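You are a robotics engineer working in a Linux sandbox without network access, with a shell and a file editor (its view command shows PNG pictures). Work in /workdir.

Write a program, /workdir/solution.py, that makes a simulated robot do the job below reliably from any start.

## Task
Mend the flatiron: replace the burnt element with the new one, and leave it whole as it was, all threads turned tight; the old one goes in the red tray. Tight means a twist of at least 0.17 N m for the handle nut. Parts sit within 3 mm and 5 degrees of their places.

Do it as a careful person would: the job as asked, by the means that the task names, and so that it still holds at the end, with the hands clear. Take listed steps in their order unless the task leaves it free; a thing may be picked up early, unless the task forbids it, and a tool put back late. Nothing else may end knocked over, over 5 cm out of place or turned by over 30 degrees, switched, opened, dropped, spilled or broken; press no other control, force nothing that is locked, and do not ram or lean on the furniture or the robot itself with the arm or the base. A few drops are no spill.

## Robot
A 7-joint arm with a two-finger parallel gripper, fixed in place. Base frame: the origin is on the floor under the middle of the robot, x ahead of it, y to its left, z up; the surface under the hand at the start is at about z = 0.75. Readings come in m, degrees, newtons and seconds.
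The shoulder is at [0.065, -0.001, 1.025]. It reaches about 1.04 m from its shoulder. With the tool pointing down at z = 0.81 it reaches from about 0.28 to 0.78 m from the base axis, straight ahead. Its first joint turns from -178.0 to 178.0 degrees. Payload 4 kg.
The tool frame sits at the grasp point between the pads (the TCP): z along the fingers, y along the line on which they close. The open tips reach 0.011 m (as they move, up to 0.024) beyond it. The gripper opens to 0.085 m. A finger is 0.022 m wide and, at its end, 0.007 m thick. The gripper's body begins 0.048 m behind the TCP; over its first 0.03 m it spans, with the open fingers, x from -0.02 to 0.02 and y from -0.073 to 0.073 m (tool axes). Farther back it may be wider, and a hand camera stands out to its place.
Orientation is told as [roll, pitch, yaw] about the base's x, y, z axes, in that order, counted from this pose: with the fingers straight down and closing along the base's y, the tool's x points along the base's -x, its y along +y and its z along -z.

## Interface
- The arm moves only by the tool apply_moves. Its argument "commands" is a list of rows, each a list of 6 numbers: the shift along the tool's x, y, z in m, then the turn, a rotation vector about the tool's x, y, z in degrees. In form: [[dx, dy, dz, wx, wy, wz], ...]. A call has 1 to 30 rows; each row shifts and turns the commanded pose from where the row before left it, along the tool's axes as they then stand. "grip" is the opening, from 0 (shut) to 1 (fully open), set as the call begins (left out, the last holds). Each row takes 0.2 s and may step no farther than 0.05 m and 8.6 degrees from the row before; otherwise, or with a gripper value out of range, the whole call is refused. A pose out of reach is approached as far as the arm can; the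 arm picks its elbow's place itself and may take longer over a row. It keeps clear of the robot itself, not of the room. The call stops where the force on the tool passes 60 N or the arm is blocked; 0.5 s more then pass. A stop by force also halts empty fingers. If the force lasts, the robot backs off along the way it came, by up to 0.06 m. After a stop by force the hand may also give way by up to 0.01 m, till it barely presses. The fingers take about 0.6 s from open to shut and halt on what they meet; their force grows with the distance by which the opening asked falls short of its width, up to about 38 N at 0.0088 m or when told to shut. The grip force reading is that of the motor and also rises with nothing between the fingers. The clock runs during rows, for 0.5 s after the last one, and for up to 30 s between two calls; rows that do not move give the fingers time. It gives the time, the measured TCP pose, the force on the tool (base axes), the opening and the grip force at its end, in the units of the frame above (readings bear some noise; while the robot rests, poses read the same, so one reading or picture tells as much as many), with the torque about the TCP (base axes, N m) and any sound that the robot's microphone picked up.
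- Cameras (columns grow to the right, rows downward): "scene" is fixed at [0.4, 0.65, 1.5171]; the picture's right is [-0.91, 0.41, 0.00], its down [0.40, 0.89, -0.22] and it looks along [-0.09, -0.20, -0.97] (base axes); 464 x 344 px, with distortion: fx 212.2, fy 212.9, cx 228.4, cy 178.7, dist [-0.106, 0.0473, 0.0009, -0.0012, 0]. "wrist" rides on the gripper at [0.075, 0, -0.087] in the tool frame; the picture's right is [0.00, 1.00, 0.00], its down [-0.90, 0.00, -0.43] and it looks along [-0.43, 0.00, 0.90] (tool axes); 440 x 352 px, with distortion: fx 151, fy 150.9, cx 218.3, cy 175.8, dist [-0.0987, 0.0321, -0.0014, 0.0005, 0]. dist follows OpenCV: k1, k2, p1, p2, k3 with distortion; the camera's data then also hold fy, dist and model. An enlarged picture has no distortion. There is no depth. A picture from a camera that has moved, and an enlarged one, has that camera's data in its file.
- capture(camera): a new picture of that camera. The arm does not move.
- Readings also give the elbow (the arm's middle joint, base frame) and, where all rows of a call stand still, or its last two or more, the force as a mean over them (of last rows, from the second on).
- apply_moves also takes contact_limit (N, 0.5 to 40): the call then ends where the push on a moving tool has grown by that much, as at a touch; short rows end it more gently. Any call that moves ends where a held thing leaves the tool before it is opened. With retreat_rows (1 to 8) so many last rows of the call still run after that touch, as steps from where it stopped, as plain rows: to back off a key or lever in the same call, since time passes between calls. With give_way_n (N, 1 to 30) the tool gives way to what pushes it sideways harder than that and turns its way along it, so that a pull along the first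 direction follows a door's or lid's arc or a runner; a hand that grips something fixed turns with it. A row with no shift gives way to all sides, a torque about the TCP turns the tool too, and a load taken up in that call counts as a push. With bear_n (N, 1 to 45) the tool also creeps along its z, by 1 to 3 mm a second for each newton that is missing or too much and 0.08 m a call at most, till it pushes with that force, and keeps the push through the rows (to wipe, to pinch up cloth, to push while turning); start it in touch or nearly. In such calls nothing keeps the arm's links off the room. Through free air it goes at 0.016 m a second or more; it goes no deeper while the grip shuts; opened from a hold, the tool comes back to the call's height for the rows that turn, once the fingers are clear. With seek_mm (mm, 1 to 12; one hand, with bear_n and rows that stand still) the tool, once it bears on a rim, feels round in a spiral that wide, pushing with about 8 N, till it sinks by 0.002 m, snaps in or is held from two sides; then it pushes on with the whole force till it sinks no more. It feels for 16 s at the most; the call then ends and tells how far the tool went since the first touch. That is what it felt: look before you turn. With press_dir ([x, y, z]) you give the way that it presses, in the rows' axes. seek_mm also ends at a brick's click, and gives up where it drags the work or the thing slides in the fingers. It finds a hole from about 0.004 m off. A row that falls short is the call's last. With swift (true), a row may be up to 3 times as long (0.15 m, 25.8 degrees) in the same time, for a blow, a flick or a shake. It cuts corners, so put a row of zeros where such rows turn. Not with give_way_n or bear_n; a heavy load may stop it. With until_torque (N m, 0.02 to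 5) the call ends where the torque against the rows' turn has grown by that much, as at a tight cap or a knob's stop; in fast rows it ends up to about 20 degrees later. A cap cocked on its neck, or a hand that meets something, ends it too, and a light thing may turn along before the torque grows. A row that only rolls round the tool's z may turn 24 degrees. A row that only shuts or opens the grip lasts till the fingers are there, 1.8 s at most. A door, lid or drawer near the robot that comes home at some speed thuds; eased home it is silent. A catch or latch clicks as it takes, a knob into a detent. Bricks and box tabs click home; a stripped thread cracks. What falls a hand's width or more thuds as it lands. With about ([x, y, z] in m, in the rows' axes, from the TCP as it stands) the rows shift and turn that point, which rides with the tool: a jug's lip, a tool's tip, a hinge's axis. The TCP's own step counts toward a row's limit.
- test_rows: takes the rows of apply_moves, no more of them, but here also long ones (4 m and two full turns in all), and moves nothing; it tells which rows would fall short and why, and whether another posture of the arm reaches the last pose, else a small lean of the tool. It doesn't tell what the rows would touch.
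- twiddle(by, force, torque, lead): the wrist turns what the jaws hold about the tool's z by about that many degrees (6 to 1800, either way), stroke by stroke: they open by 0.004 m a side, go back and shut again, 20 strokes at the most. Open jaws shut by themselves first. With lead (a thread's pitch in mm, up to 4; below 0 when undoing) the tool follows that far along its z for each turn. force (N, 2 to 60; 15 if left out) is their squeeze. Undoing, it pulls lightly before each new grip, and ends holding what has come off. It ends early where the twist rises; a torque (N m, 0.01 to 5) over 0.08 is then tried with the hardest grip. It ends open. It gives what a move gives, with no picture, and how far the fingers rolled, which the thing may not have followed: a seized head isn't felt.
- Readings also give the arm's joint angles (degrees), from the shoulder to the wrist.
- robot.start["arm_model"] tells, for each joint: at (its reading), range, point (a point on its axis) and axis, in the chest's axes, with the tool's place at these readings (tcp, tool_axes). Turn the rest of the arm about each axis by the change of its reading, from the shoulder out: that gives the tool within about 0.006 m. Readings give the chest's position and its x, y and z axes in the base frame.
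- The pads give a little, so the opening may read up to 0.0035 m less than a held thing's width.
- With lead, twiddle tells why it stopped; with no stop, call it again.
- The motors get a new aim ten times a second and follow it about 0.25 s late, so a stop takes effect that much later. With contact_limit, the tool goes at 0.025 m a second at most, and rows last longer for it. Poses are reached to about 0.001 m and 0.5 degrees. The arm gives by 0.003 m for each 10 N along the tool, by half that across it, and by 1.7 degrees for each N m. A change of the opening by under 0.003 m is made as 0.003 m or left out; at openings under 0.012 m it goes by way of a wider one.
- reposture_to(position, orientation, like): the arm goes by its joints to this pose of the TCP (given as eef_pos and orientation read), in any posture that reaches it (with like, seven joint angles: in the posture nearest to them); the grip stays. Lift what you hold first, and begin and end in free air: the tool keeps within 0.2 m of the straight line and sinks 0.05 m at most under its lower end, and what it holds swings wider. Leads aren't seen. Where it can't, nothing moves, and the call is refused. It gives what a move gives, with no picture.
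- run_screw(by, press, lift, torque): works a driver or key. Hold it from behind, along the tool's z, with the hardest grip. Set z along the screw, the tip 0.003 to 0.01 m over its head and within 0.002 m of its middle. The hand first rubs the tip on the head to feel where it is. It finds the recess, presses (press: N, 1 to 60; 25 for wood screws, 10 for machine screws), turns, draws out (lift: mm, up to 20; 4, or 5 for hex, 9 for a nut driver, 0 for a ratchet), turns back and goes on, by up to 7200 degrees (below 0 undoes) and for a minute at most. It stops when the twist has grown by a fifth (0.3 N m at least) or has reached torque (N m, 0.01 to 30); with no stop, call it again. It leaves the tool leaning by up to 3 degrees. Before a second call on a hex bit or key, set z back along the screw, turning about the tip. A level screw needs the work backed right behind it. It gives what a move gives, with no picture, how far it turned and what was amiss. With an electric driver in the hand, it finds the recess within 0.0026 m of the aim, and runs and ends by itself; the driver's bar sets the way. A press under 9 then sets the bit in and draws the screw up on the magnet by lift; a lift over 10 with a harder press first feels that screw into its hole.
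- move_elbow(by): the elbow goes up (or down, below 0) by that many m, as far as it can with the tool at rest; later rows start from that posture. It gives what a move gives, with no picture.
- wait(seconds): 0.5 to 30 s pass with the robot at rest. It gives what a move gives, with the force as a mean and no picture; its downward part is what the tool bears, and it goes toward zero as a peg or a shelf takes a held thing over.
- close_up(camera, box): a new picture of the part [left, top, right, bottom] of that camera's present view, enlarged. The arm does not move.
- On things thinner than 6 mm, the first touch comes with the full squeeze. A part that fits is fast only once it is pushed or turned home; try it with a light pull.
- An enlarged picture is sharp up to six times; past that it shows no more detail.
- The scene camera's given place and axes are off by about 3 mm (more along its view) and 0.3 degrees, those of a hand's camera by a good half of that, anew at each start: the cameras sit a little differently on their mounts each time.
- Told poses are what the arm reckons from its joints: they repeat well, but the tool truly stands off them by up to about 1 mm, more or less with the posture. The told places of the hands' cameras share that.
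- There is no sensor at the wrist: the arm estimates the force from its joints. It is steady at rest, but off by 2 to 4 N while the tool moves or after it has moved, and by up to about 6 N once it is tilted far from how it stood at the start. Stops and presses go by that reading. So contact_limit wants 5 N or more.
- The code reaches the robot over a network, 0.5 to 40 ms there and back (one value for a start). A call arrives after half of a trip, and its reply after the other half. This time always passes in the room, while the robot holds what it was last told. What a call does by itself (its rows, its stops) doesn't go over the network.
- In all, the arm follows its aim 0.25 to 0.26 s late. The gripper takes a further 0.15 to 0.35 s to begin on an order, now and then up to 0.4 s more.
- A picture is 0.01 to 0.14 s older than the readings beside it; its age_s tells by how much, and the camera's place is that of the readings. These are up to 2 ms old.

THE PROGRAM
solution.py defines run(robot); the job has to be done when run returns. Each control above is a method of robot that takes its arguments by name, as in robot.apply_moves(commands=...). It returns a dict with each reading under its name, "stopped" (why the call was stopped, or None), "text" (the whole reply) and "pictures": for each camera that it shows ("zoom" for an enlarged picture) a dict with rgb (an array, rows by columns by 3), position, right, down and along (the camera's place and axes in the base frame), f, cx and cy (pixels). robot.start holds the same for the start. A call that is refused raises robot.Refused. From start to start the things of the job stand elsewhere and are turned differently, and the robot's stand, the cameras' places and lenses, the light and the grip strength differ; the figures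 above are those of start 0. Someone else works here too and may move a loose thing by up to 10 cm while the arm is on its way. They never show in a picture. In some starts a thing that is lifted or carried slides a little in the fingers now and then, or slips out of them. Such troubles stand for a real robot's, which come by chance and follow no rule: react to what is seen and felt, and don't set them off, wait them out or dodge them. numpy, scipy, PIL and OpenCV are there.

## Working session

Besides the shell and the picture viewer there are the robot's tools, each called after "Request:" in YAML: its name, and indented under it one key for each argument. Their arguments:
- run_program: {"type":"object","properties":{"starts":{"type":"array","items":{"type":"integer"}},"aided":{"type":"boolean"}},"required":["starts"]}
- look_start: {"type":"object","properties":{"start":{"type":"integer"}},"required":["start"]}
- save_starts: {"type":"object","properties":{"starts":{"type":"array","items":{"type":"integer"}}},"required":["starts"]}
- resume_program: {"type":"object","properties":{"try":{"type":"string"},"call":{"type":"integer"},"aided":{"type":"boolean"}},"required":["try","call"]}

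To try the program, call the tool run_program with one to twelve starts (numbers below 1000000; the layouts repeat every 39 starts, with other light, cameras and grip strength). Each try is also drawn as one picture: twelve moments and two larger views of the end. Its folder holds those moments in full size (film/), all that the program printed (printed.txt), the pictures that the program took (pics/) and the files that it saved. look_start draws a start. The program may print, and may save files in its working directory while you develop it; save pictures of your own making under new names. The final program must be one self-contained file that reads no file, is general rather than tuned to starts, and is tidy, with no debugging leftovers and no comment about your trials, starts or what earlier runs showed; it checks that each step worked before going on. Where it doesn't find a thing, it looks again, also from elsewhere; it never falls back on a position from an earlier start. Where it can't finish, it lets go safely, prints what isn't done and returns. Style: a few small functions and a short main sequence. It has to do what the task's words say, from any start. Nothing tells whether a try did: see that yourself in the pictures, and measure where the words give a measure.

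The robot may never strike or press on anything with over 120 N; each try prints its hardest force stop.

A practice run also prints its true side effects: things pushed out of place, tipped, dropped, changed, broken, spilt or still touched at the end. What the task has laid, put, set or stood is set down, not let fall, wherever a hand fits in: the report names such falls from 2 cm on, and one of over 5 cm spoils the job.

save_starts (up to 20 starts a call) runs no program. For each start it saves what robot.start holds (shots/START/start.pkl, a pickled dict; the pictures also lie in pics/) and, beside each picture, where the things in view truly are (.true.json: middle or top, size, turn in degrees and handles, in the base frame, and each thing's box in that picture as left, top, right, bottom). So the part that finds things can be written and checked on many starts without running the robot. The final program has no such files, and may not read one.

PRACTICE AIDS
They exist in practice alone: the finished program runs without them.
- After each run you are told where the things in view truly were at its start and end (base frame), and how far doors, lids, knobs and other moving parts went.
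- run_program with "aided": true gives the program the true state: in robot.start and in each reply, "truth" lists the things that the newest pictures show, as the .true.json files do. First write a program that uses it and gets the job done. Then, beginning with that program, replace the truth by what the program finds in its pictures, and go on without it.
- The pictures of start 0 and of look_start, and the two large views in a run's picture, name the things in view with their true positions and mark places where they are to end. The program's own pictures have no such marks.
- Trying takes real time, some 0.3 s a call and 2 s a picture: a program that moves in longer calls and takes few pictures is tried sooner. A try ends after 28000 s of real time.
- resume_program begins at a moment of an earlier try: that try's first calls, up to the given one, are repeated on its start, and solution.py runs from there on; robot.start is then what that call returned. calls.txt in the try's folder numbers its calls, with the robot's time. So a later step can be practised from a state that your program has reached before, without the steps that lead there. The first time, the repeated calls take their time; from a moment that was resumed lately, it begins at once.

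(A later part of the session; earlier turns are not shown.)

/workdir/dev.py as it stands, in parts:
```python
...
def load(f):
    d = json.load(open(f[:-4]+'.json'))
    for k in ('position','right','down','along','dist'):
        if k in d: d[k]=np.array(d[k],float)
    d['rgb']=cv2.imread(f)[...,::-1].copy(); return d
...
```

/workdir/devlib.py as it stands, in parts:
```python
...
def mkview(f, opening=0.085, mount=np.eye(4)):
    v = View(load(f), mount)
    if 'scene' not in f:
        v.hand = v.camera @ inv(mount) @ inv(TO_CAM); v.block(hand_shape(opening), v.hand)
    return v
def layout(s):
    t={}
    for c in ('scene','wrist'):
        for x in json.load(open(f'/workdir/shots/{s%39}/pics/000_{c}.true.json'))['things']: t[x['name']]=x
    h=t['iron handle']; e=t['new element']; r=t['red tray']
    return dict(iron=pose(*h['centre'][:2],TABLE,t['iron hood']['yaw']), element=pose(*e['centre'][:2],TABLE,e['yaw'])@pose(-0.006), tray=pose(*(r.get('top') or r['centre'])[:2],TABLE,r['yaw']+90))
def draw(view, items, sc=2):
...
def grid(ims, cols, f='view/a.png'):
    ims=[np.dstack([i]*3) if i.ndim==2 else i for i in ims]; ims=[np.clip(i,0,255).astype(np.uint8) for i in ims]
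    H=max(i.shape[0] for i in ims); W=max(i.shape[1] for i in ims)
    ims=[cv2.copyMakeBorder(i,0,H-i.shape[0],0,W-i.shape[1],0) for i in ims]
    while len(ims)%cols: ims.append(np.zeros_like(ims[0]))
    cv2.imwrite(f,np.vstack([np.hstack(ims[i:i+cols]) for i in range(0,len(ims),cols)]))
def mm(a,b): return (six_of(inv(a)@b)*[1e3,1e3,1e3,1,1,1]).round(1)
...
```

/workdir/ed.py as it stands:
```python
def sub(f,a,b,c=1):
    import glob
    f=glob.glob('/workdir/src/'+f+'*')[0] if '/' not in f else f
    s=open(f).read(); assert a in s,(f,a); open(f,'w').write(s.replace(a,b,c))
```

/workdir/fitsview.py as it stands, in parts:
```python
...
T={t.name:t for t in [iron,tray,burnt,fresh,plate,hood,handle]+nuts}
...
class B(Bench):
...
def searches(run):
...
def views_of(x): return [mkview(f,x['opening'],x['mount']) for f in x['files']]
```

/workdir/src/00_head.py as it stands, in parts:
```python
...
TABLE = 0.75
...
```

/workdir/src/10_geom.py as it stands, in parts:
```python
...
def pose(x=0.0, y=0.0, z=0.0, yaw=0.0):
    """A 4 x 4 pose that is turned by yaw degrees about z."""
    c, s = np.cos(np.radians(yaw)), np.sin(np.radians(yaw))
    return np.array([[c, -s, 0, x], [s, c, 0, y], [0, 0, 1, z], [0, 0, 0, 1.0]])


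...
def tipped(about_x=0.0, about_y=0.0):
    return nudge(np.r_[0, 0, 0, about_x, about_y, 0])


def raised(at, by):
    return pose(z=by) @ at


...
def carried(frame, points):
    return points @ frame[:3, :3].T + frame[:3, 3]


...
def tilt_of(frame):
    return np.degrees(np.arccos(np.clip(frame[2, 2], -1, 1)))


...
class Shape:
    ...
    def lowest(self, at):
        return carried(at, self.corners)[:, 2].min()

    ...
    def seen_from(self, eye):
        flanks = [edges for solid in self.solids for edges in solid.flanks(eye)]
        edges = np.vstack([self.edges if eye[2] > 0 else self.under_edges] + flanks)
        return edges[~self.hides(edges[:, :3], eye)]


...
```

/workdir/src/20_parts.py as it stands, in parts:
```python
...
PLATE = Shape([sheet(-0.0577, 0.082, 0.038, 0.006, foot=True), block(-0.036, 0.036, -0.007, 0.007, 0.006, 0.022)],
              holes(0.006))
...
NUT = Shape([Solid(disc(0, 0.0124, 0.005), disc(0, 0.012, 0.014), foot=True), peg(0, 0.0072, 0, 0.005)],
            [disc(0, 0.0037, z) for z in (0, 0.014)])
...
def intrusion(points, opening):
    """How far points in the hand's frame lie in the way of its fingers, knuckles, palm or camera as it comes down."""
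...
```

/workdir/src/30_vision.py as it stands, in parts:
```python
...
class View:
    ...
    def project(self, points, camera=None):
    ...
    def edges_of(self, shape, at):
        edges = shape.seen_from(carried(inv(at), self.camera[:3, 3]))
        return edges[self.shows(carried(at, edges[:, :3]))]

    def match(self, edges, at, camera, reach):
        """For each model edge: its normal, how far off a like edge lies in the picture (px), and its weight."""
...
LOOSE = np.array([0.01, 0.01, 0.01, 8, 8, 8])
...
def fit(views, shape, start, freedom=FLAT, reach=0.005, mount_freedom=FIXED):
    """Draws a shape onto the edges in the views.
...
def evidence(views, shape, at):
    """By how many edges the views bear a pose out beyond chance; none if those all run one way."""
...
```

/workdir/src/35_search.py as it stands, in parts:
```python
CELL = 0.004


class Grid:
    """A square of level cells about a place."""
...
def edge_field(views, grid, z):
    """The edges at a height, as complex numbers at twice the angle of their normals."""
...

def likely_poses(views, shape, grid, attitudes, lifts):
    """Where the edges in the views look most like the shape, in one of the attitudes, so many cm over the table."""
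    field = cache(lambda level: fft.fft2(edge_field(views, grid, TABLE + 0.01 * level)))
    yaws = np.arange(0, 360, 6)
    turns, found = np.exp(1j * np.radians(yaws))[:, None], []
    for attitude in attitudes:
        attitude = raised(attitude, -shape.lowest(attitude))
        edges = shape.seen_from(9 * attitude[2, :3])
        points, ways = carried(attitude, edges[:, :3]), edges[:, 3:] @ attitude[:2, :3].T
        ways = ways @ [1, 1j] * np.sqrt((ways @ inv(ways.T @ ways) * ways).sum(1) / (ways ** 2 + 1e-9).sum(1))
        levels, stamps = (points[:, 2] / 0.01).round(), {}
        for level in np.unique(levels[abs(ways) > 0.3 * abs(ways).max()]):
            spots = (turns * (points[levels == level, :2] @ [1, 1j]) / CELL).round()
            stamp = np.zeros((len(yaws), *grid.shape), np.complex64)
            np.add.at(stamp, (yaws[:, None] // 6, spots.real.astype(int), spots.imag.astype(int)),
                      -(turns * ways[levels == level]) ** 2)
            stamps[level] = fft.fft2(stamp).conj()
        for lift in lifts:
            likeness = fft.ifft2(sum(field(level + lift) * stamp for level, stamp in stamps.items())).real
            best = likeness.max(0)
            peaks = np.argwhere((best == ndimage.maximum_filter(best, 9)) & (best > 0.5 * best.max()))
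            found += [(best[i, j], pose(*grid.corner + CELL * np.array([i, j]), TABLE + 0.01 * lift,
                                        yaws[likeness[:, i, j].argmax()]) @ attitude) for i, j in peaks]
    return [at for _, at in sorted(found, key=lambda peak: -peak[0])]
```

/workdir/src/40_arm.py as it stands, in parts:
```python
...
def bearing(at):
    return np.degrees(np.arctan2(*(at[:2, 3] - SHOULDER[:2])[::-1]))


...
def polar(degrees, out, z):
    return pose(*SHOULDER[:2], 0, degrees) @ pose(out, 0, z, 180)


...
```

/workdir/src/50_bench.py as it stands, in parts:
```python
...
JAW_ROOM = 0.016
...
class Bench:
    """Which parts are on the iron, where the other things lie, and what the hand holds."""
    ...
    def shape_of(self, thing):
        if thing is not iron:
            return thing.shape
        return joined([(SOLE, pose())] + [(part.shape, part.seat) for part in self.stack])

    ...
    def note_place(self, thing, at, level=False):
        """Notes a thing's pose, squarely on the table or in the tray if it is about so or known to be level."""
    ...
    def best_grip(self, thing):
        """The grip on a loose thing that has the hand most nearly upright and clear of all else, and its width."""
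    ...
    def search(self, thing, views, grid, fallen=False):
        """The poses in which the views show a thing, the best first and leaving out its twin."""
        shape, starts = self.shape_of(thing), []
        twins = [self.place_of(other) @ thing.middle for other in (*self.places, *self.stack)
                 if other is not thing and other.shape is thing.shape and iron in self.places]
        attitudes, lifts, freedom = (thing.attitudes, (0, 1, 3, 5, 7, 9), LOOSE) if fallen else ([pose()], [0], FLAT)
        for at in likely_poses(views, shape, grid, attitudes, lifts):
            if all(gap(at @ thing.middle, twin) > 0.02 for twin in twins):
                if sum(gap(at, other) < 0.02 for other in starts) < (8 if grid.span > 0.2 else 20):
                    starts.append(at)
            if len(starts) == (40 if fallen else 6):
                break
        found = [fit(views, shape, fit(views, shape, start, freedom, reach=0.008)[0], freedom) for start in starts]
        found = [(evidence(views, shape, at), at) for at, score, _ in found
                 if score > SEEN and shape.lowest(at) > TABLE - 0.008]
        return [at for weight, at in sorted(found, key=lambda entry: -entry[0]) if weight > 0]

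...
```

```bash
cd /workdir; ls runs/024_start59 runs/024_start75; cat runs/024_start59/printed.txt | tail -5; tail -3 runs/024_start59/log.txt runs/024_start75/log.txt; cat > ev.sh <<'EOF'
#!/bin/bash
# ev.sh run [max lines] [width]: notable events
grep -E "DROPPED|MISHAP|!!|examined|TURN_|grip .* \[[1-9]|lowered False|hold False|bare False|seated .* False|SLIDE|fallen|Traceback|Error" runs/$1/log.txt | grep -v harness | sed -E "s/ +/ /g" | head -${2:-20} | cut -c1-${3:-200}
EOF
chmod +x ev.sh; for r in 40 41 44; do echo == $r; ./ev.sh 024_start$r 17 190; done
```

```text
runs/024_start59:
film
film.png
log.txt
moves.txt
pics
printed.txt
solution.py

runs/024_start75:
film
film.png
log.txt
moves.txt
pics
printed.txt
solution.py
== 40
 181.1 #78 DROPPED rear nut (0.5618 0.3270 0.8679 y-45.4 t0.1)
 194.6 #89 search rear nut 3 fallen 5 (0.6323 0.2539 0.7638 y-42.5 t177.2) (0.6323 0.2539 0.7641 y46.5 t176.1) (0.6317 0.2528 0.7453 y-71.6 t4.7) cpu 4.3 [([0.631, 0.253, 0.757], 158.0, 180)
 204.6 #95 search rear nut 3 fallen 9 (0.6320 0.2539 0.7640 y47.1 t177.3) (0.6322 0.2536 0.7633 y140.3 t178.2) (0.6328 0.2541 0.7463 y-62.0 t3.3) cpu 3.9 [([0.631, 0.253, 0.757], 158.0, 180)
 204.6 #95 examined rear nut True (0.6320 0.2539 0.7640 y-47.9 t180.0)
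 204.6 #95 grip rear nut [2] hand (0.6301 0.2629 0.7777 y-77.9 t30.0) twist 77
 220.5 #99 MISHAP the fingers met something by the rear nut
 229.1 #106 search rear nut 3 fallen 9 (0.6325 0.2534 0.7639 y48.0 t177.8) (0.6325 0.2534 0.7640 y-36.1 t177.8) (0.6331 0.2541 0.7469 y-66.8 t3.3) cpu 4.0 [([0.631, 0.253, 0.757], 158.0, 180
 229.1 #106 examined rear nut True (0.6325 0.2534 0.7640 y-166.9 t180.0)
 229.1 #106 grip rear nut [2] hand (0.6304 0.2624 0.7777 y-76.9 t30.0) twist 78
 244.3 #110 MISHAP the fingers met something by the rear nut
 252.8 #117 search rear nut 3 fallen 7 (0.6324 0.2537 0.7639 y137.0 t178.5) (0.6324 0.2536 0.7638 y51.9 t178.3) (0.6326 0.2541 0.7463 y139.3 t1.4) cpu 4.4 [([0.631, 0.253, 0.757], 158.0, 180
 252.8 #117 examined rear nut True (0.6324 0.2537 0.7640 y-168.0 t180.0)
 252.8 #117 grip rear nut [2] hand (0.6305 0.2627 0.7777 y-78.0 t30.0) twist 77
 268.4 #121 MISHAP the fingers met something by the rear nut
 276.6 #128 search rear nut 3 fallen 10 (0.6323 0.2535 0.7636 y139.2 t177.9) (0.6323 0.2535 0.7636 y139.8 t177.9) (0.6328 0.2542 0.7457 y20.5 t3.2) cpu 4.2 [([0.631, 0.253, 0.757], 158.0, 18
 276.6 #128 examined rear nut True (0.6323 0.2535 0.7640 y-165.8 t180.0)
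 276.6 #128 grip rear nut [2] hand (0.6300 0.2625 0.7777 y-75.8 t30.0) twist 79
== 41
 179.3 #78 DROPPED rear nut (0.3997 0.3669 0.8672 y-32.6 t0.3)
 189.6 #84 seated rear nut False
 197.0 #91 search rear nut 3 fallen 5 (0.4501 0.4099 0.7505 y-29.3 t11.4) (0.4487 0.4088 0.7501 y16.9 t3.6) (0.4488 0.4086 0.7501 y-72.3 t3.6) cpu 4.0 [([0.448, 0.408, 0.757], -163.0, 0), ([
 207.2 #97 search rear nut 3 fallen 5 (0.4484 0.4087 0.7495 y-163.8 t3.2) (0.4487 0.4087 0.7496 y-85.3 t4.6) (0.4484 0.4087 0.7496 y-161.1 t3.0) cpu 4.1 [([0.448, 0.408, 0.757], -163.0, 0), 
 207.2 #97 examined rear nut True (0.4484 0.4087 0.7500 y-33.8 t0.0)
 383.2 #195 DROPPED handle (0.3210 0.3702 0.8680 y164.7 t0.1)
 395.5 #206 search handle 3 fallen 17 (0.2770 0.2805 0.7616 y148.1 t90.4) (0.2770 0.2805 0.7616 y148.1 t90.4) (0.2770 0.2805 0.7616 y148.1 t90.4) cpu 20.4 [([0.291, 0.302, 0.762], 148.0, 90)
 422.3 #212 search handle 3 fallen 18 (0.2772 0.2805 0.7636 y148.2 t92.0) (0.2772 0.2804 0.7642 y148.2 t92.5) (0.2772 0.2804 0.7642 y148.1 t92.3) cpu 20.1 [([0.291, 0.302, 0.762], 148.0, 90)
 422.3 #212 examined handle True (0.2772 0.2805 0.7622 y148.2 t90.0)
 422.3 #212 grip handle [4] hand (0.2309 0.2931 0.7716 y-122.3 t60.0) twist -2
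 445.6 #213 MISHAP the arm was held up on its way
 454.4 #220 search handle 3 fallen 17 (0.2772 0.2804 0.7629 y148.1 t92.2) (0.2772 0.2802 0.7639 y148.1 t93.3) (0.2771 0.2802 0.7644 y148.0 t93.4) cpu 21.5 [([0.291, 0.302, 0.762], 148.0, 90)
 454.4 #220 examined handle True (0.2772 0.2804 0.7622 y148.1 t90.0)
 454.4 #220 grip handle [4] hand (0.2309 0.2930 0.7716 y-122.2 t60.0) twist -2
 478.3 #221 MISHAP the arm was held up on its way
 484.9 #228 search handle 3 fallen 19 (0.2777 0.2807 0.7637 y148.1 t91.0) (0.2777 0.2807 0.7635 y148.1 t90.8) (0.2777 0.2807 0.7635 y148.1 t90.8) cpu 21.8 [([0.291, 0.302, 0.762], 148.0, 90)
 484.9 #228 examined handle True (0.2777 0.2807 0.7620 y148.1 t90.0)
== 44
 330.6 #150 DROPPED front nut (0.4465 0.4136 0.8675 y-35.6 t0.2)
 344.2 #161 search front nut 3 fallen 8 (0.3627 0.4157 0.7632 y-108.6 t178.0) (0.3627 0.4157 0.7632 y-39.8 t177.4) (0.3603 0.4150 0.7448 y135.0 t11.2) cpu 4.0 [([0.17, 0.544, 0.757], -15.0, 
 354.4 #167 search front nut 3 fallen 6 (0.3628 0.4156 0.7635 y136.2 t178.7) (0.3628 0.4156 0.7635 y-44.3 t178.7) (0.3632 0.4161 0.7453 y16.1 t2.2) cpu 4.5 [([0.17, 0.544, 0.757], -15.0, 0),
 354.4 #167 examined front nut True (0.3628 0.4156 0.7640 y-33.8 t180.0)
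 354.4 #167 grip front nut [2] hand (0.3551 0.4207 0.7777 y-33.8 t30.0) twist 91
 372.4 #172 TURN_UP front nut real 526
 397.3 #184 search front nut 3 fallen 0 cpu 4.5 [([0.17, 0.544, 0.757], -15.0, 0), ([0.117, 0.64, 0.763], 100.0, 90)]
 397.3 #184 examined front nut False (0.1099 0.6341 0.7623 y100.0 t90.0)
 411.8 #193 search front nut 3 fallen 0 cpu 3.9 [([0.17, 0.544, 0.757], -15.0, 0), ([0.117, 0.64, 0.763], 100.0, 90)]
 420.7 #199 search front nut 5 fallen 0 cpu 9.8 [([0.17, 0.544, 0.757], -15.0, 0), ([0.117, 0.64, 0.763], 100.0, 90)]
 440.5 #205 search front nut 7 fallen 0 cpu 12.0 [([0.17, 0.544, 0.757], -15.0, 0), ([0.117, 0.64, 0.763], 100.0, 90)]
 440.5 #205 MISHAP can't find the front nut
 463.4 #212 search front nut 3 fallen 0 cpu 4.3 [([0.17, 0.544, 0.757], -15.0, 0), ([0.117, 0.64, 0.763], 100.0, 90)]
 463.4 #212 examined front nut False (0.1099 0.6341 0.7623 y100.0 t90.0)
 477.6 #221 search front nut 3 fallen 0 cpu 4.9 [([0.17, 0.544, 0.757], -15.0, 0), ([0.117, 0.64, 0.763], 100.0, 90)]
 487.9 #227 search front nut 5 fallen 0 cpu 14.6 [([0.17, 0.544, 0.757], -15.0, 0), ([0.117, 0.64, 0.763], 100.0, 90)]
 512.4 #233 search front nut 7 fallen 0 cpu 9.6 [([0.17, 0.544, 0.757], -15.0, 0), ([0.117, 0.64, 0.763], 100.0, 90)]tail: option used in invalid context -- 3
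```

```bash
cd /workdir && for r in 59 75; do echo == $r; cat runs/024_start$r/printed.txt | tail -n 3; tail -n 2 runs/024_start$r/log.txt | cut -c1-200; ./ev.sh 024_start$r 14 170 | grep -v search; done; for r in 55 63 71; do echo == $r; ./ev.sh 024_start$r 24 170 | grep -v "search.*fallen [1-9]" | head -14; tail -n 3 runs/024_start$r/log.txt | grep -o "real.*"; done; free -m
```

```text
== 59
== 75
== 55
 61.4 #15 SLIDE_IRON (0.4963 0.4233 0.7500 y-141.0 t0.0) None real 167
 200.5 #90 DROPPED rear nut (0.5248 0.4388 0.8676 y-36.1 t0.2)
 209.4 #96 seated rear nut False
 216.9 #103 examined rear nut True (0.5254 0.4401 0.8395 y-37.0 t5.0)
 374.0 #184 DROPPED front nut (0.4665 0.3814 0.8675 y-35.5 t0.2)
 383.1 #190 seated front nut False
 389.4 #197 examined front nut True (0.4928 0.3486 0.7500 y-33.5 t0.0)
 504.4 #263 DROPPED pressure plate (0.4641 0.4391 0.8680 y-140.7 t0.4)
 517.6 #274 search pressure plate 3 fallen 0 cpu 15.0 [([0.488, 0.417, 0.799], -141.0, 0), ([0.442, 0.441, 0.771], -138.0, 18)]
 517.6 #274 examined pressure plate False (0.4626 0.4404 0.8675 y-140.7 t0.2)
 578.6 #289 search pressure plate 3 fallen 0 cpu 14.1 [([0.488, 0.417, 0.799], -141.0, 0)]
 578.6 #289 examined pressure plate False (0.4626 0.4404 0.8675 y-140.7 t0.2)
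 599.3 #295 search pressure plate 5 fallen 0 cpu 104.1 [([0.488, 0.417, 0.799], -141.0, 0), ([0.442, 0.441, 0.771], -138.0, 18)]
 643.2 #301 search pressure plate 7 fallen 0 cpu 88.7 [([0.488, 0.417, 0.799], -141.0, 0), ([0.442, 0.441, 0.771], -138.0, 18)]
real 5744
== 63
 179.5 #78 DROPPED rear nut (0.5720 0.3290 0.8685 y-45.8 t0.4)
 187.7 #84 seated rear nut False
 204.2 #97 examined rear nut True (0.6379 0.2725 0.7500 y-45.3 t0.0)
 390.3 #195 DROPPED handle (0.5445 0.3342 0.8681 y-133.1 t0.1)
 401.7 #206 examined handle True (0.5486 0.3243 0.8015 y-150.1 t90.9)
 401.7 #206 grip handle [1] hand (0.5778 0.3656 0.8189 y-60.4 t30.9) twist 84
 432.9 #210 MISHAP the fingers met something by the handle
 441.3 #217 examined handle True (0.5491 0.3237 0.8006 y-150.2 t89.7)
 441.3 #217 grip handle [1] hand (0.5786 0.3646 0.8182 y-60.4 t29.7) twist 84
 472.0 #221 MISHAP the fingers met something by the handle
 480.8 #228 examined handle True (0.5489 0.3231 0.8008 y-150.3 t89.7)
 480.8 #228 grip handle [1] hand (0.5784 0.3640 0.8185 y-60.5 t29.7) twist 84
 513.2 #232 MISHAP the fingers met something by the handle
 521.4 #239 examined handle True (0.5503 0.3224 0.8011 y-150.9 t90.1)
real 1392
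== 71
 178.5 #78 DROPPED rear nut (0.3003 0.3719 0.8678 y-26.1 t0.3)
 192.5 #89 examined rear nut True (0.2937 0.3745 0.8008 y-25.4 t179.1)
 192.5 #89 grip rear nut [2] hand (0.2848 0.3761 0.8147 y-10.4 t29.1) twist 110
 211.7 #95 TURN_UP rear nut real 301
 233.6 #107 search rear nut 3 fallen 0 cpu 3.9 [([0.332, 0.553, 0.763], -130.0, 90), ([0.337, 0.271, 0.846], -80.0, 0)]
 233.6 #107 examined rear nut False (0.3369 0.5508 0.7623 y-130.1 t90.0)
 248.7 #116 search rear nut 3 fallen 0 cpu 4.3 [([0.332, 0.553, 0.763], -130.0, 90), ([0.337, 0.271, 0.846], -80.0, 0)]
 258.0 #122 search rear nut 5 fallen 0 cpu 10.9 [([0.332, 0.553, 0.763], -130.0, 90), ([0.337, 0.271, 0.846], -80.0, 0)]
 286.0 #128 search rear nut 7 fallen 0 cpu 8.8 [([0.332, 0.553, 0.763], -130.0, 90), ([0.337, 0.271, 0.846], -80.0, 0)]
 286.0 #128 MISHAP can't find the rear nut
 304.9 #135 search rear nut 3 fallen 0 cpu 4.0 [([0.332, 0.553, 0.763], -130.0, 90), ([0.337, 0.271, 0.846], -80.0, 0)]
 304.9 #135 examined rear nut False (0.3369 0.5508 0.7623 y-130.1 t90.0)
 319.9 #144 search rear nut 3 fallen 0 cpu 3.8 [([0.332, 0.553, 0.763], -130.0, 90), ([0.337, 0.271, 0.846], -80.0, 0)]
 329.3 #150 search rear nut 5 fallen 0 cpu 8.0 [([0.332, 0.553, 0.763], -130.0, 90), ([0.337, 0.271, 0.846], -80.0, 0)]
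real 1320
               total        used        free      shared  buff/cache   available
Mem:            3984         325        3662          13         217        3659
Swap:              0           0           0
```

```bash
cd /workdir && cat > t23.py <<'EOF'
from fitsview import *
ims=[]
for r,n,at,sh in (('024_start44',184,pose(.117,.64,.7624,100)@tipped(90)@pose(z=-.007),NUT),('024_start71',107,pose(.332,.553,.7624,-130)@tipped(90)@pose(z=-.007),NUT),('024_start55',274,None,PLATE)):
    x=[x for x in searches('runs/'+r) if x['n']==n][0]; V=views_of(x)
    if at is None: ims+=[draw(v,[],1) for v in V]; continue
    at=x['places'][x['thing']]; f=max((fit(V,sh,pose(*d)@at,LOOSE) for d in product((-.008,0,.008),repeat=2)),key=lambda f:f[1]); print(f[1],f[0][:3,3],tilt_of(f[0]),evidence(V,sh,f[0]))
    for v in V:
        u=v.project(f[0][:3,3]).astype(int); a=draw(v,[(sh,f[0])],5); b=draw(v,[],5); s=np.s_[u[1]*5-170:u[1]*5+170,u[0]*5-110:u[0]*5+110]
        ims.append(np.hstack([a[s],b[s]]))
grid(ims,3)
EOF
python3 t23.py
```

```text
0.49709302325581395 [0.10898529 0.63878297 0.76240613] 89.05158270967091 0.0
0.4889589905362776 [0.33727973 0.5480507  0.76178617] 87.55261307087669 21.651488963075884
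```

View /workdir/view/a.png

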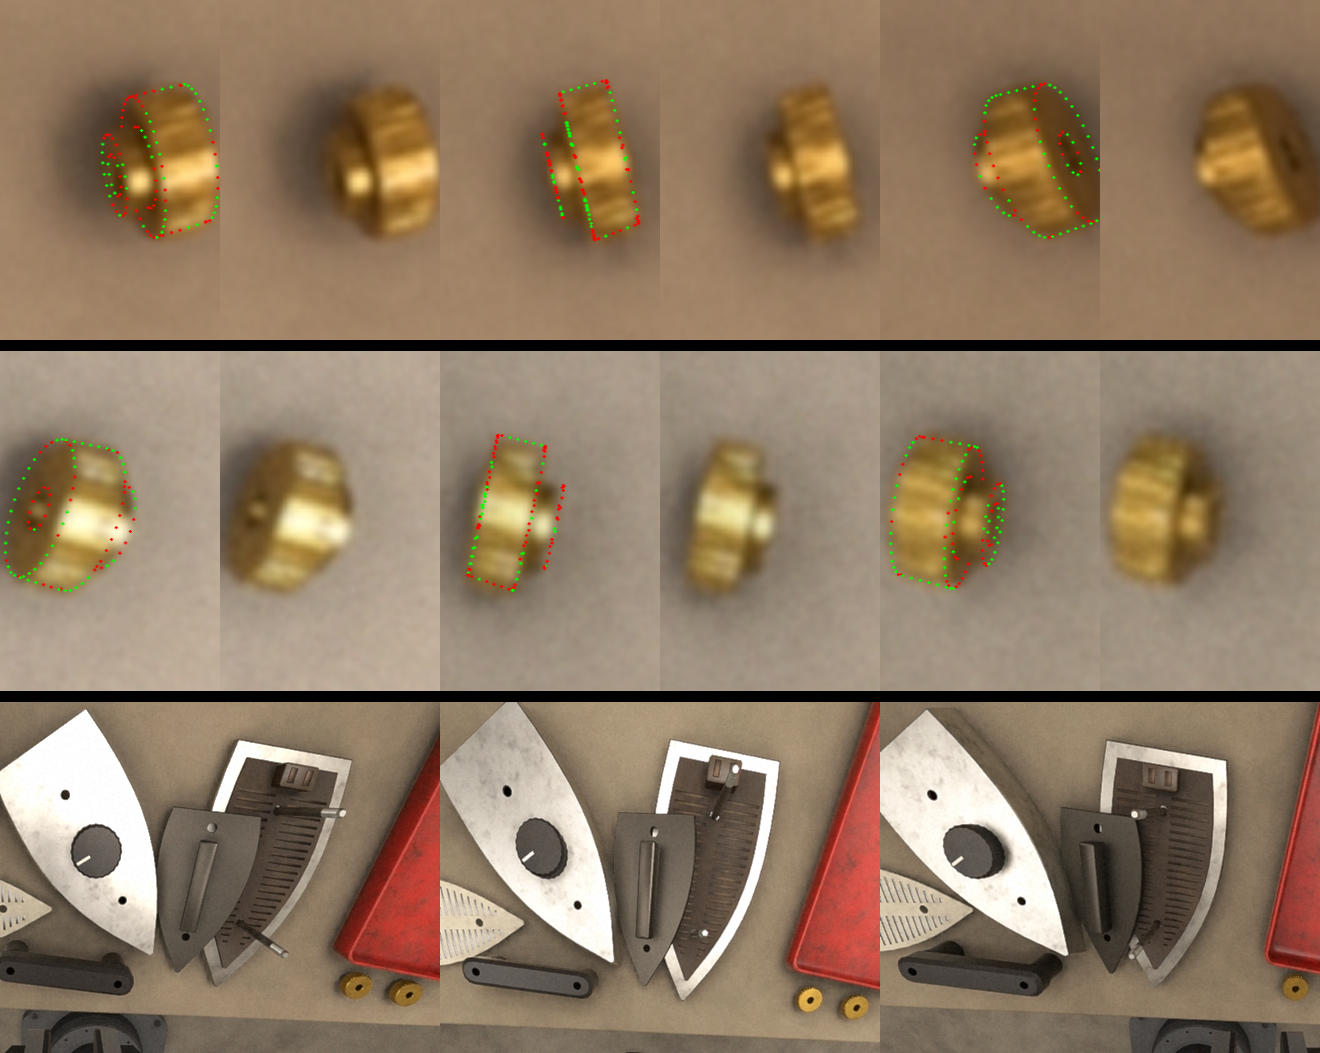

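```bash
cd /workdir && cat > t24.py <<'EOF'
from fitsview import *
import resource
b=B(); b.stack=[burnt, plate, hood, handle]+nuts; b.places={}
L=layout(40); t=time.time()
print(resource.getrusage(0).ru_maxrss>>10)
sc=b.search(iron,[mkview('runs/024_start40/pics/000_scene.png')],Grid(polar(bearing(L['iron'])+20,.5,TABLE),.8))
print(len(sc),mm(L['iron'],sc[0]),resource.getrusage(0).ru_maxrss>>10,'MB',time.time()-t)
EOF
python3 t24.py; python3 - <<'EOF'
import os; os.chdir('/workdir')
s=open('src/35_search.py').read()
a=s.index('def likely_poses')
s=s[:a]+'''def likely_poses(views, shape, grid, attitudes, lifts):
    """Where the edges in the views look most like the shape, in one of the attitudes, so many steps over the table."""
    field = cache(lambda level: fft.fft2(edge_field(views, grid, TABLE + LEVEL * level)))
    found = []
    for attitude in attitudes:
        attitude = raised(attitude, -shape.lowest(attitude))
        edges = shape.seen_from(9 * attitude[2, :3])
        points, ways = carried(attitude, edges[:, :3]), edges[:, 3:] @ attitude[:2, :3].T
        ways = ways @ [1, 1j] * np.sqrt((ways @ inv(ways.T @ ways) * ways).sum(1) / (ways ** 2 + 1e-9).sum(1))
        levels, layer = np.unique((points[:, 2] / LEVEL).round(), return_inverse=True)
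        fields = np.array([[field(level + lift) for level in levels] for lift in lifts])
        best, best_yaw = np.zeros((2, len(lifts), *grid.shape), np.float32)
        for yaw in range(0, 360, 8):
            turn, stamps = np.exp(1j * np.radians(yaw)), np.zeros(fields.shape[1:], np.complex64)
            spots = (turn * (points[:, :2] @ [1, 1j]) / CELL).round()
            np.add.at(stamps, (layer, spots.real.astype(int), spots.imag.astype(int)), -(turn * ways) ** 2)
            likeness = fft.ifft2((fields * fft.fft2(stamps).conj()).sum(1)).real
            best_yaw[likeness > best], best = yaw, np.maximum(best, likeness)
        peaks = np.argwhere((best == ndimage.maximum_filter(best, (1, 9, 9))) & (best > 0.5 * best.max()))
        found += [(best[k, i, j], pose(*grid.corner + CELL * np.array([i, j]), TABLE + LEVEL * lifts[k],
                                       best_yaw[k, i, j]) @ attitude) for k, i, j in peaks]
    return [at for _, at in sorted(found, key=lambda peak: -peak[0])]


'''
s=s.replace('CELL = 0.004\n','CELL = 0.004\nLEVEL = 0.0125\n')
open('src/35_search.py','w').write(s)
from ed import sub
sub('50','(0, 1, 3, 5, 7, 9)','(0, 1, 3, 5, 7)')
EOF
python3 t24.py
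```

```text
82
1 [-6.2  0.2  0.1  0.   0.   0.2] 761 MB 13.402022361755371
82
1 [-6.2  0.2  0.1  0.   0.   0.2] 137 MB 4.9161529541015625
```

```bash
cd /workdir && python3 - <<'EOF'
from ed import sub
sub('35','''        peaks = np.argwhere((best == ndimage.maximum_filter(best, (1, 9, 9))) & (best > 0.5 * best.max()))
''','''        best[best < ndimage.maximum_filter(best, (1, 9, 9))] = 0
        peaks = zip(*np.unravel_index(np.argsort(-best, axis=None)[:30], best.shape))
''')
EOF
cat > t25.py <<'EOF'
from fitsview import *
import scipy.linalg as sl
def ev(views, shape, at):
    A=np.zeros((2,2)); Bm=np.eye(2)*1e-6
    for view in views:
        edges=view.edges_of(shape,at)
        if not len(edges): continue
        n,off,w=view.match(edges,at,view.camera,1.5); agree=(w>0)&(abs(off)<1.2)
        ways=edges[:,3:]@at[:2,:3].T
        A+=(ways.T*agree)@ways; Bm+=ways.T@ways
    return A,Bm
def cands(x):
    V=views_of(x); th=T[x['thing']]; b=x['bench']; got=[]
    if x['close']:
        for v in V: v.blockers+=[(b.shape_of(o),p) for o,p in b.places.items() if o not in (th,tray)]
    f0=fit; G=globals()
    def f(*a,**k):
        r=f0(*a,**k)
        if not k: got.append(r)
        return r
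    Bench.search.__globals__['fit']=f
    try: b.search(th,V,x['grid'],True)
    finally: Bench.search.__globals__['fit']=f0
    return [(at,s,*ev(V,th.shape,at)) for at,s,_ in got]
out=[]
for r,ns in [(a.split(':')[0],[int(n) for n in a.split(':')[1].split(',') if n]) for a in sys.argv[2:]]:
  for x in searches('runs/'+r):
    if x['n'] in ns:
        t=time.time(); out.append((r,x['n'],x['thing'],x['close'],x['truth'],cands(x),time.time()-t))
pickle.dump(out,open(sys.argv[1],'wb'))
EOF
cat > t26.py <<'EOF'
from fitsview import *
import scipy.linalg as sl
KEY={'rear nut':'handle nut','front nut':'handle nut','handle':'iron handle','hood':'iron hood'}
for r,n,name,close,truth,C,t in [x for f in sys.argv[1:] for x in pickle.load(open(f,'rb'))]:
    th=T[name]; tr=[x for x in truth if x['name']==KEY.get(name,name)]
    def ok(at): return any(norm((at@th.middle)[:3,3]-x['centre'])<(.008 if close else .015) and abs(tilt_of(at)-x['tilt'])<(12 if close else 999) for x in tr)
    def d(c): return '' if c is None else 's%.2f ev%.2f e3 %3.0f/%3.0f e4 %3.0f (%.2f %.2f %.3f t%.0f)'%(c[1],sl.eigh(c[2],c[3])[0][0],np.linalg.eigvalsh(c[2]-.3*c[3])[0],np.trace(c[2]-.3*c[3]),np.trace(c[2]-.42*c[3]),*c[0][:3,3],tilt_of(c[0]))
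    C=[c for c in C if th.shape.lowest(c[0])>TABLE-.008]; key=lambda c:np.trace(c[2]-.35*c[3])*(np.linalg.eigvalsh(c[2]-.3*c[3])[0]>0)
    print(r[9:],n,name[-6:],'C' if close else 'O','%.0fs'%t,'T:',d(max((c for c in C if ok(c[0])),key=key,default=None)),'| F:',d(max((c for c in C if not ok(c[0])),key=key,default=None)))
EOF
python3 t25.py /tmp/c1.pkl 024_start44:161,167,184,193 024_start71:89,107,116 024_start55:103,197,274,283 024_start40:89,95 023_start52:196,202,225,342,370,393 & python3 t25.py /tmp/c2.pkl 024_start41:91,97,206,212 024_start63:97,206 023_start60:301,307 023_start52:566 023_start39:451,457; wait; python3 t26.py /tmp/c1.pkl /tmp/c2.pkl
```

```text
44 161 nt nut C 9s T: s0.84 ev0.84 e3  83/170 e4 132 (0.36 0.42 0.763 t178) | F: s0.85 ev0.83 e3  57/123 e4  97 (0.36 0.42 0.746 t8)
44 167 nt nut C 9s T: s0.83 ev0.84 e3  81/166 e4 129 (0.36 0.42 0.764 t179) | F: s0.88 ev0.86 e3  62/129 e4 101 (0.36 0.42 0.745 t2)
44 184 nt nut C 9s T: s0.38 ev0.40 e3   9/ 22 e4   2 (0.13 0.64 0.764 t91) | F: s0.53 ev0.47 e3   6/ 50 e4  27 (0.24 0.64 0.755 t93)
44 193 nt nut O 7s T: s0.55 ev0.43 e3  10/ 32 e4  12 (0.12 0.64 0.749 t2) | F: s0.44 ev0.30 e3   0/  8 e4   1 (0.17 0.81 0.844 t50)
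71 89 ar nut C 7s T:  | F: s0.73 ev0.68 e3  38/ 86 e4  62 (0.29 0.38 0.785 t2)
71 107 ar nut C 8s T: s0.45 ev0.48 e3  15/ 41 e4  20 (0.32 0.56 0.762 t92) | F: s0.42 ev0.39 e3  10/ 25 e4  -1 (0.33 0.55 0.753 t6)
71 116 ar nut O 6s T: s0.47 ev0.34 e3   4/ 24 e4  -1 (0.33 0.56 0.745 t4) | F: s0.34 ev0.33 e3   1/  4 e4  -4 (0.53 0.63 0.768 t37)
55 103 ar nut C 7s T: s0.76 ev0.68 e3  41/ 97 e4  72 (0.53 0.44 0.839 t6) | F: s0.43 ev0.41 e3  16/ 43 e4   7 (0.52 0.44 0.858 t175)
55 197 nt nut C 9s T: s0.84 ev0.84 e3  55/114 e4  89 (0.49 0.35 0.750 t8) | F: s0.56 ev0.48 e3  28/ 62 e4  27 (0.49 0.35 0.769 t176)
55 274  plate C 23s T:  | F: s0.39 ev0.36 e3  26/ 53 e4 -12 (0.41 0.54 0.874 t154)
55 283  plate O 41s T:  | F: s0.57 ev0.34 e3   9/249 e4 143 (0.40 0.51 0.775 t168)
40 89 ar nut C 8s T: s0.85 ev0.83 e3  80/165 e4 128 (0.63 0.25 0.764 t177) | F: s0.73 ev0.66 e3  55/120 e4  85 (0.63 0.26 0.767 t159)
40 95 ar nut C 7s T: s0.76 ev0.76 e3  68/149 e4 112 (0.63 0.25 0.764 t177) | F: s0.82 ev0.78 e3  55/113 e4  86 (0.63 0.25 0.746 t2)
52 196 nt nut O 8s T: s0.79 ev0.72 e3  47/ 99 e4  73 (0.48 0.43 0.844 t1) | F: s0.44 ev0.42 e3  13/ 33 e4   8 (0.48 0.44 0.816 t2)
52 202 nt nut C 8s T:  | F: s0.14 ev0.12 e3 -12/-21 e4 -37 (0.79 0.15 0.839 t34)
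52 225 nt nut C 6s T:  | F: s0.21 ev0.15 e3 -10/-10 e4 -20 (0.30 0.40 0.779 t88)
52 342 nt nut C 5s T:  | F: s0.00 ev0.00 e3  -1/ -1 e4  -1 (-0.24 0.37 0.762 t90)
52 370 nt nut C 7s T:  | F: s0.15 ev0.06 e3 -12/ -4 e4 -11 (0.05 0.37 0.847 t92)
52 393 nt nut C 6s T: s0.71 ev0.63 e3  10/ 22 e4  15 (0.48 0.43 0.844 t10) | F: s0.68 ev0.43 e3   3/ 12 e4   6 (0.48 0.43 0.847 t15)
41 91 ar nut C 8s T: s0.88 ev0.85 e3  60/124 e4  98 (0.45 0.41 0.750 t10) | F: s0.53 ev0.50 e3  31/ 65 e4  29 (0.45 0.41 0.769 t171)
41 97 ar nut C 7s T: s0.88 ev0.89 e3  67/142 e4 115 (0.45 0.41 0.750 t3) | F: s0.55 ev0.51 e3  33/ 67 e4  31 (0.45 0.41 0.768 t176)
41 206 handle C 35s T: s0.83 ev0.81 e3 111/578 e4 458 (0.28 0.28 0.762 t90) | F: s0.55 ev0.36 e3  13/360 e4 235 (0.28 0.28 0.775 t105)
41 212 handle C 36s T: s0.78 ev0.76 e3 105/600 e4 476 (0.28 0.28 0.764 t93) | F: s0.56 ev0.55 e3  58/352 e4 229 (0.28 0.28 0.769 t105)
63 97 ar nut C 8s T: s0.84 ev0.84 e3  61/127 e4  99 (0.64 0.27 0.750 t6) | F: s0.78 ev0.69 e3  40/ 93 e4  68 (0.64 0.28 0.751 t16)
63 206 handle C 37s T: s0.75 ev0.79 e3 113/507 e4 384 (0.55 0.32 0.801 t91) | F: s0.54 ev0.31 e3   1/253 e4 129 (0.53 0.35 0.761 t11)
60 301  plate O 40s T:  | F: s0.58 ev0.49 e3  99/257 e4 148 (0.65 0.13 0.768 t168)
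60 307  plate C 19s T: s0.82 ev0.83 e3 138/448 e4 349 (0.44 0.29 0.772 t180) | F: s0.61 ev0.60 e3 130/373 e4 243 (0.44 0.29 0.766 t0)
52 566 hood C 25s T: s0.94 ev0.95 e3 232/703 e4 576 (0.48 0.56 0.749 t0) | F: s0.34 ev0.33 e3   5/ 21 e4 -26 (0.49 0.54 0.906 t144)
39 451 nt nut O 6s T: s0.87 ev0.83 e3  58/121 e4  95 (0.18 0.42 0.747 t0) | F: s0.42 ev0.34 e3   3/ 33 e4   9 (0.49 0.21 0.748 t41)
39 457 nt nut C 8s T: s0.85 ev0.81 e3  58/124 e4  97 (0.18 0.42 0.750 t4) | F: s0.68 ev0.59 e3  30/ 77 e4  52 (0.18 0.42 0.751 t13)
```

```bash
cd /workdir && sed -n '96,99p' runs/024_start40/moves.txt | cut -c1-250; sed -n '207,210p' runs/024_start63/moves.txt | cut -c1-250;  sed -n '168,177p' runs/024_start44/moves.txt | cut -c1-200; cat > t27.py <<'EOF'
from fitsview import *
ims=[]
for r,n in (('024_start40',95),('024_start63',206),('024_start41',212)):
    x=[x for x in searches('runs/'+r) if x['n']==n][0]; V=views_of(x); b=x['bench']; th=T[x['thing']]
    ims+=[draw(V[1],[(th.shape,x['found'][0])],1)]
    at=x['found'][0]; b.note_place(th,at); g,w=b.best_grip(th); hand=b.places[th]@g
    for o,p in b.places.items():
        if o is not th: print(r,o.name,round(intrusion(carried(inv(hand)@p,b.shape_of(o).edges[:,:3]),w+JAW_ROOM),4))
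grid(ims,3)
EOF
python3 t27.py
```

```text
213.6 #96 apply_moves n16 {'grip': 0.4764705882352941} p[0.6196, 0.312, 0.9109] o[0.0, -30.0, -77.8] F[1.1, 1.5, -1.7] M[-0.29, 0.21, -0.02] w0.0408 q3 -45.6 q7 56.0  
214.7 #97 apply_moves n2 {} p[0.6195, 0.3118, 0.8644] o[0.0, -30.0, -77.8] F[1.4, 1.0, -3.0] M[-0.51, 0.27, -0.12] w0.0408 q3 -48.0 q7 51.0  
219.2 #98 apply_moves n21 {'contact_limit': 8} p[0.6287, 0.272, 0.7943] o[0.1, -30.0, -77.9] F[1.4, 1.9, -0.4] M[-0.19, 0.29, -0.19] w0.0408 q3 -46.5 q7 44.5 stopped in row 20: the force on the tool changed by as much as was asked; the commanded pose
220.5 #99 apply_moves n3 {} p[0.6189, 0.3118, 0.8645] o[0.0, -29.9, -77.8] F[1.2, 1.9, -1.8] M[-0.45, 0.29, -0.03] w0.0408 q3 -45.3 q7 51.1  
426.8 #207 apply_moves n16 {'grip': 0.46470588235294114} p[0.552, 0.4098, 0.9103] o[0.7, -31.0, -60.5] F[-0.9, -1.2, 1.6] M[0.14, 0.08, 0.29] w0.04 q3 -50.1 q7 55.0  
427.5 #208 apply_moves n1 {} p[0.5514, 0.4098, 0.9051] o[0.7, -31.0, -60.5] F[0.1, -1.6, 2.7] M[0.22, 0.19, 0.36] w0.04 q3 -50.0 q7 54.5  
431.9 #209 apply_moves n21 {'contact_limit': 8} p[0.5724, 0.3747, 0.8375] o[0.6, -30.9, -60.4] F[-1.3, -2.4, 3.6] M[0.24, 0.22, 0.22] w0.04 q3 -48.4 q7 49.2 stopped in row 19: the force on the tool changed by as much as was asked; the commanded pose 
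432.9 #210 apply_moves n2 {} p[0.5514, 0.4098, 0.9049] o[0.7, -30.8, -60.5] F[-1.0, 0.3, 1.8] M[0.06, 0.03, 0.25] w0.04 q3 -47.3 q7 54.7  
363.9 #168 apply_moves n17 {'grip': 0.4764705882352941} p[0.3135, 0.449, 0.9095] o[-0.1, -30.2, -33.8] F[0.1, 0.8, -0.2] M[0.14, 0.01, -0.02] w0.0408 q3 -51.6 q7 36.8  
364.8 #169 apply_moves n2 {} p[0.313, 0.4491, 0.8645] o[-0.1, -30.3, -33.8] F[1.3, 1.5, 1.2] M[-0.11, 0.28, -0.05] w0.0408 q3 -49.5 q7 33.4  
369.5 #170 apply_moves n21 {'contact_limit': 8} p[0.3555, 0.4207, 0.7766] o[-0.1, -30.2, -33.8] F[-0.1, 0.0, 0.4] M[0.02, 0.04, 0.01] w0.0408 q3 -45.6 q7 29.5  
370.6 #171 apply_moves n1 {'grip': 0.0} p[0.3556, 0.4208, 0.7777] o[0.0, -30.2, -33.8] F[0.5, -0.2, 1.5] M[0.09, 0.07, -0.02] w0.0248 q3 -45.6 q7 29.5  
372.4 #172 apply_moves n6 {} p[0.3557, 0.4205, 0.8953] o[-0.1, -30.1, -33.8] F[0.4, 1.4, -1.3] M[-0.19, 0.01, -0.16] w0.0248 q3 -51.6 q7 38.5  
379.5 #173 apply_moves n23 {} p[0.0971, 0.6309, 0.8894] o[0.0, 60.2, -170.0] F[0.5, -0.7, -0.6] M[0.27, 0.08, 0.05] w0.0248 q3 15.9 q7 -120.7  
380.8 #174 apply_moves n3 {} p[0.0968, 0.6311, 0.8018] o[-0.5, 59.9, -170.4] F[0.6, 1.1, -0.4] M[0.16, 0.12, -0.26] w0.0248 q3 16.1 q7 -126.9  
385.5 #175 apply_moves n19 {'contact_limit': 6} p[0.0964, 0.6316, 0.7716] o[-0.9, 60.3, -170.8] F[0.6, 0.5, 0.2] M[0.27, -0.01, -0.12] w0.0248 q3 16.4 q7 -128.9 stopped in row 19: the force on the too
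386.7 #176 apply_moves n1 {'grip': 0.4564705882352941} p[0.0971, 0.6309, 0.7716] o[-0.4, 59.9, -170.4] F[1.0, -0.1, 0.1] M[0.27, 0.13, -0.09] w0.0384 q3 16.2 q7 -128.5  
388.2 #177 apply_moves n5 {} p[0.062, 0.6246, 0.9099] o[-0.4, 59.7, -170.3] F[0.6, -0.9, -1.0] M[0.16, -0.04, -0.1] w0.0384 q3 16.0 q7 -119.1  
024_start40 iron 0.0032
024_start40 new element -0.0677
024_start40 red tray 0.0068
024_start63 iron -0.0022
024_start63 new element -0.0602
024_start63 red tray -0.0919
024_start63 rear nut -0.1742
024_start63 front nut -0.1742
024_start41 iron -0.0469
024_start41 new element -0.1294
024_start41 red tray -0.1716
024_start41 rear nut -0.21
024_start41 front nut -0.0928
```

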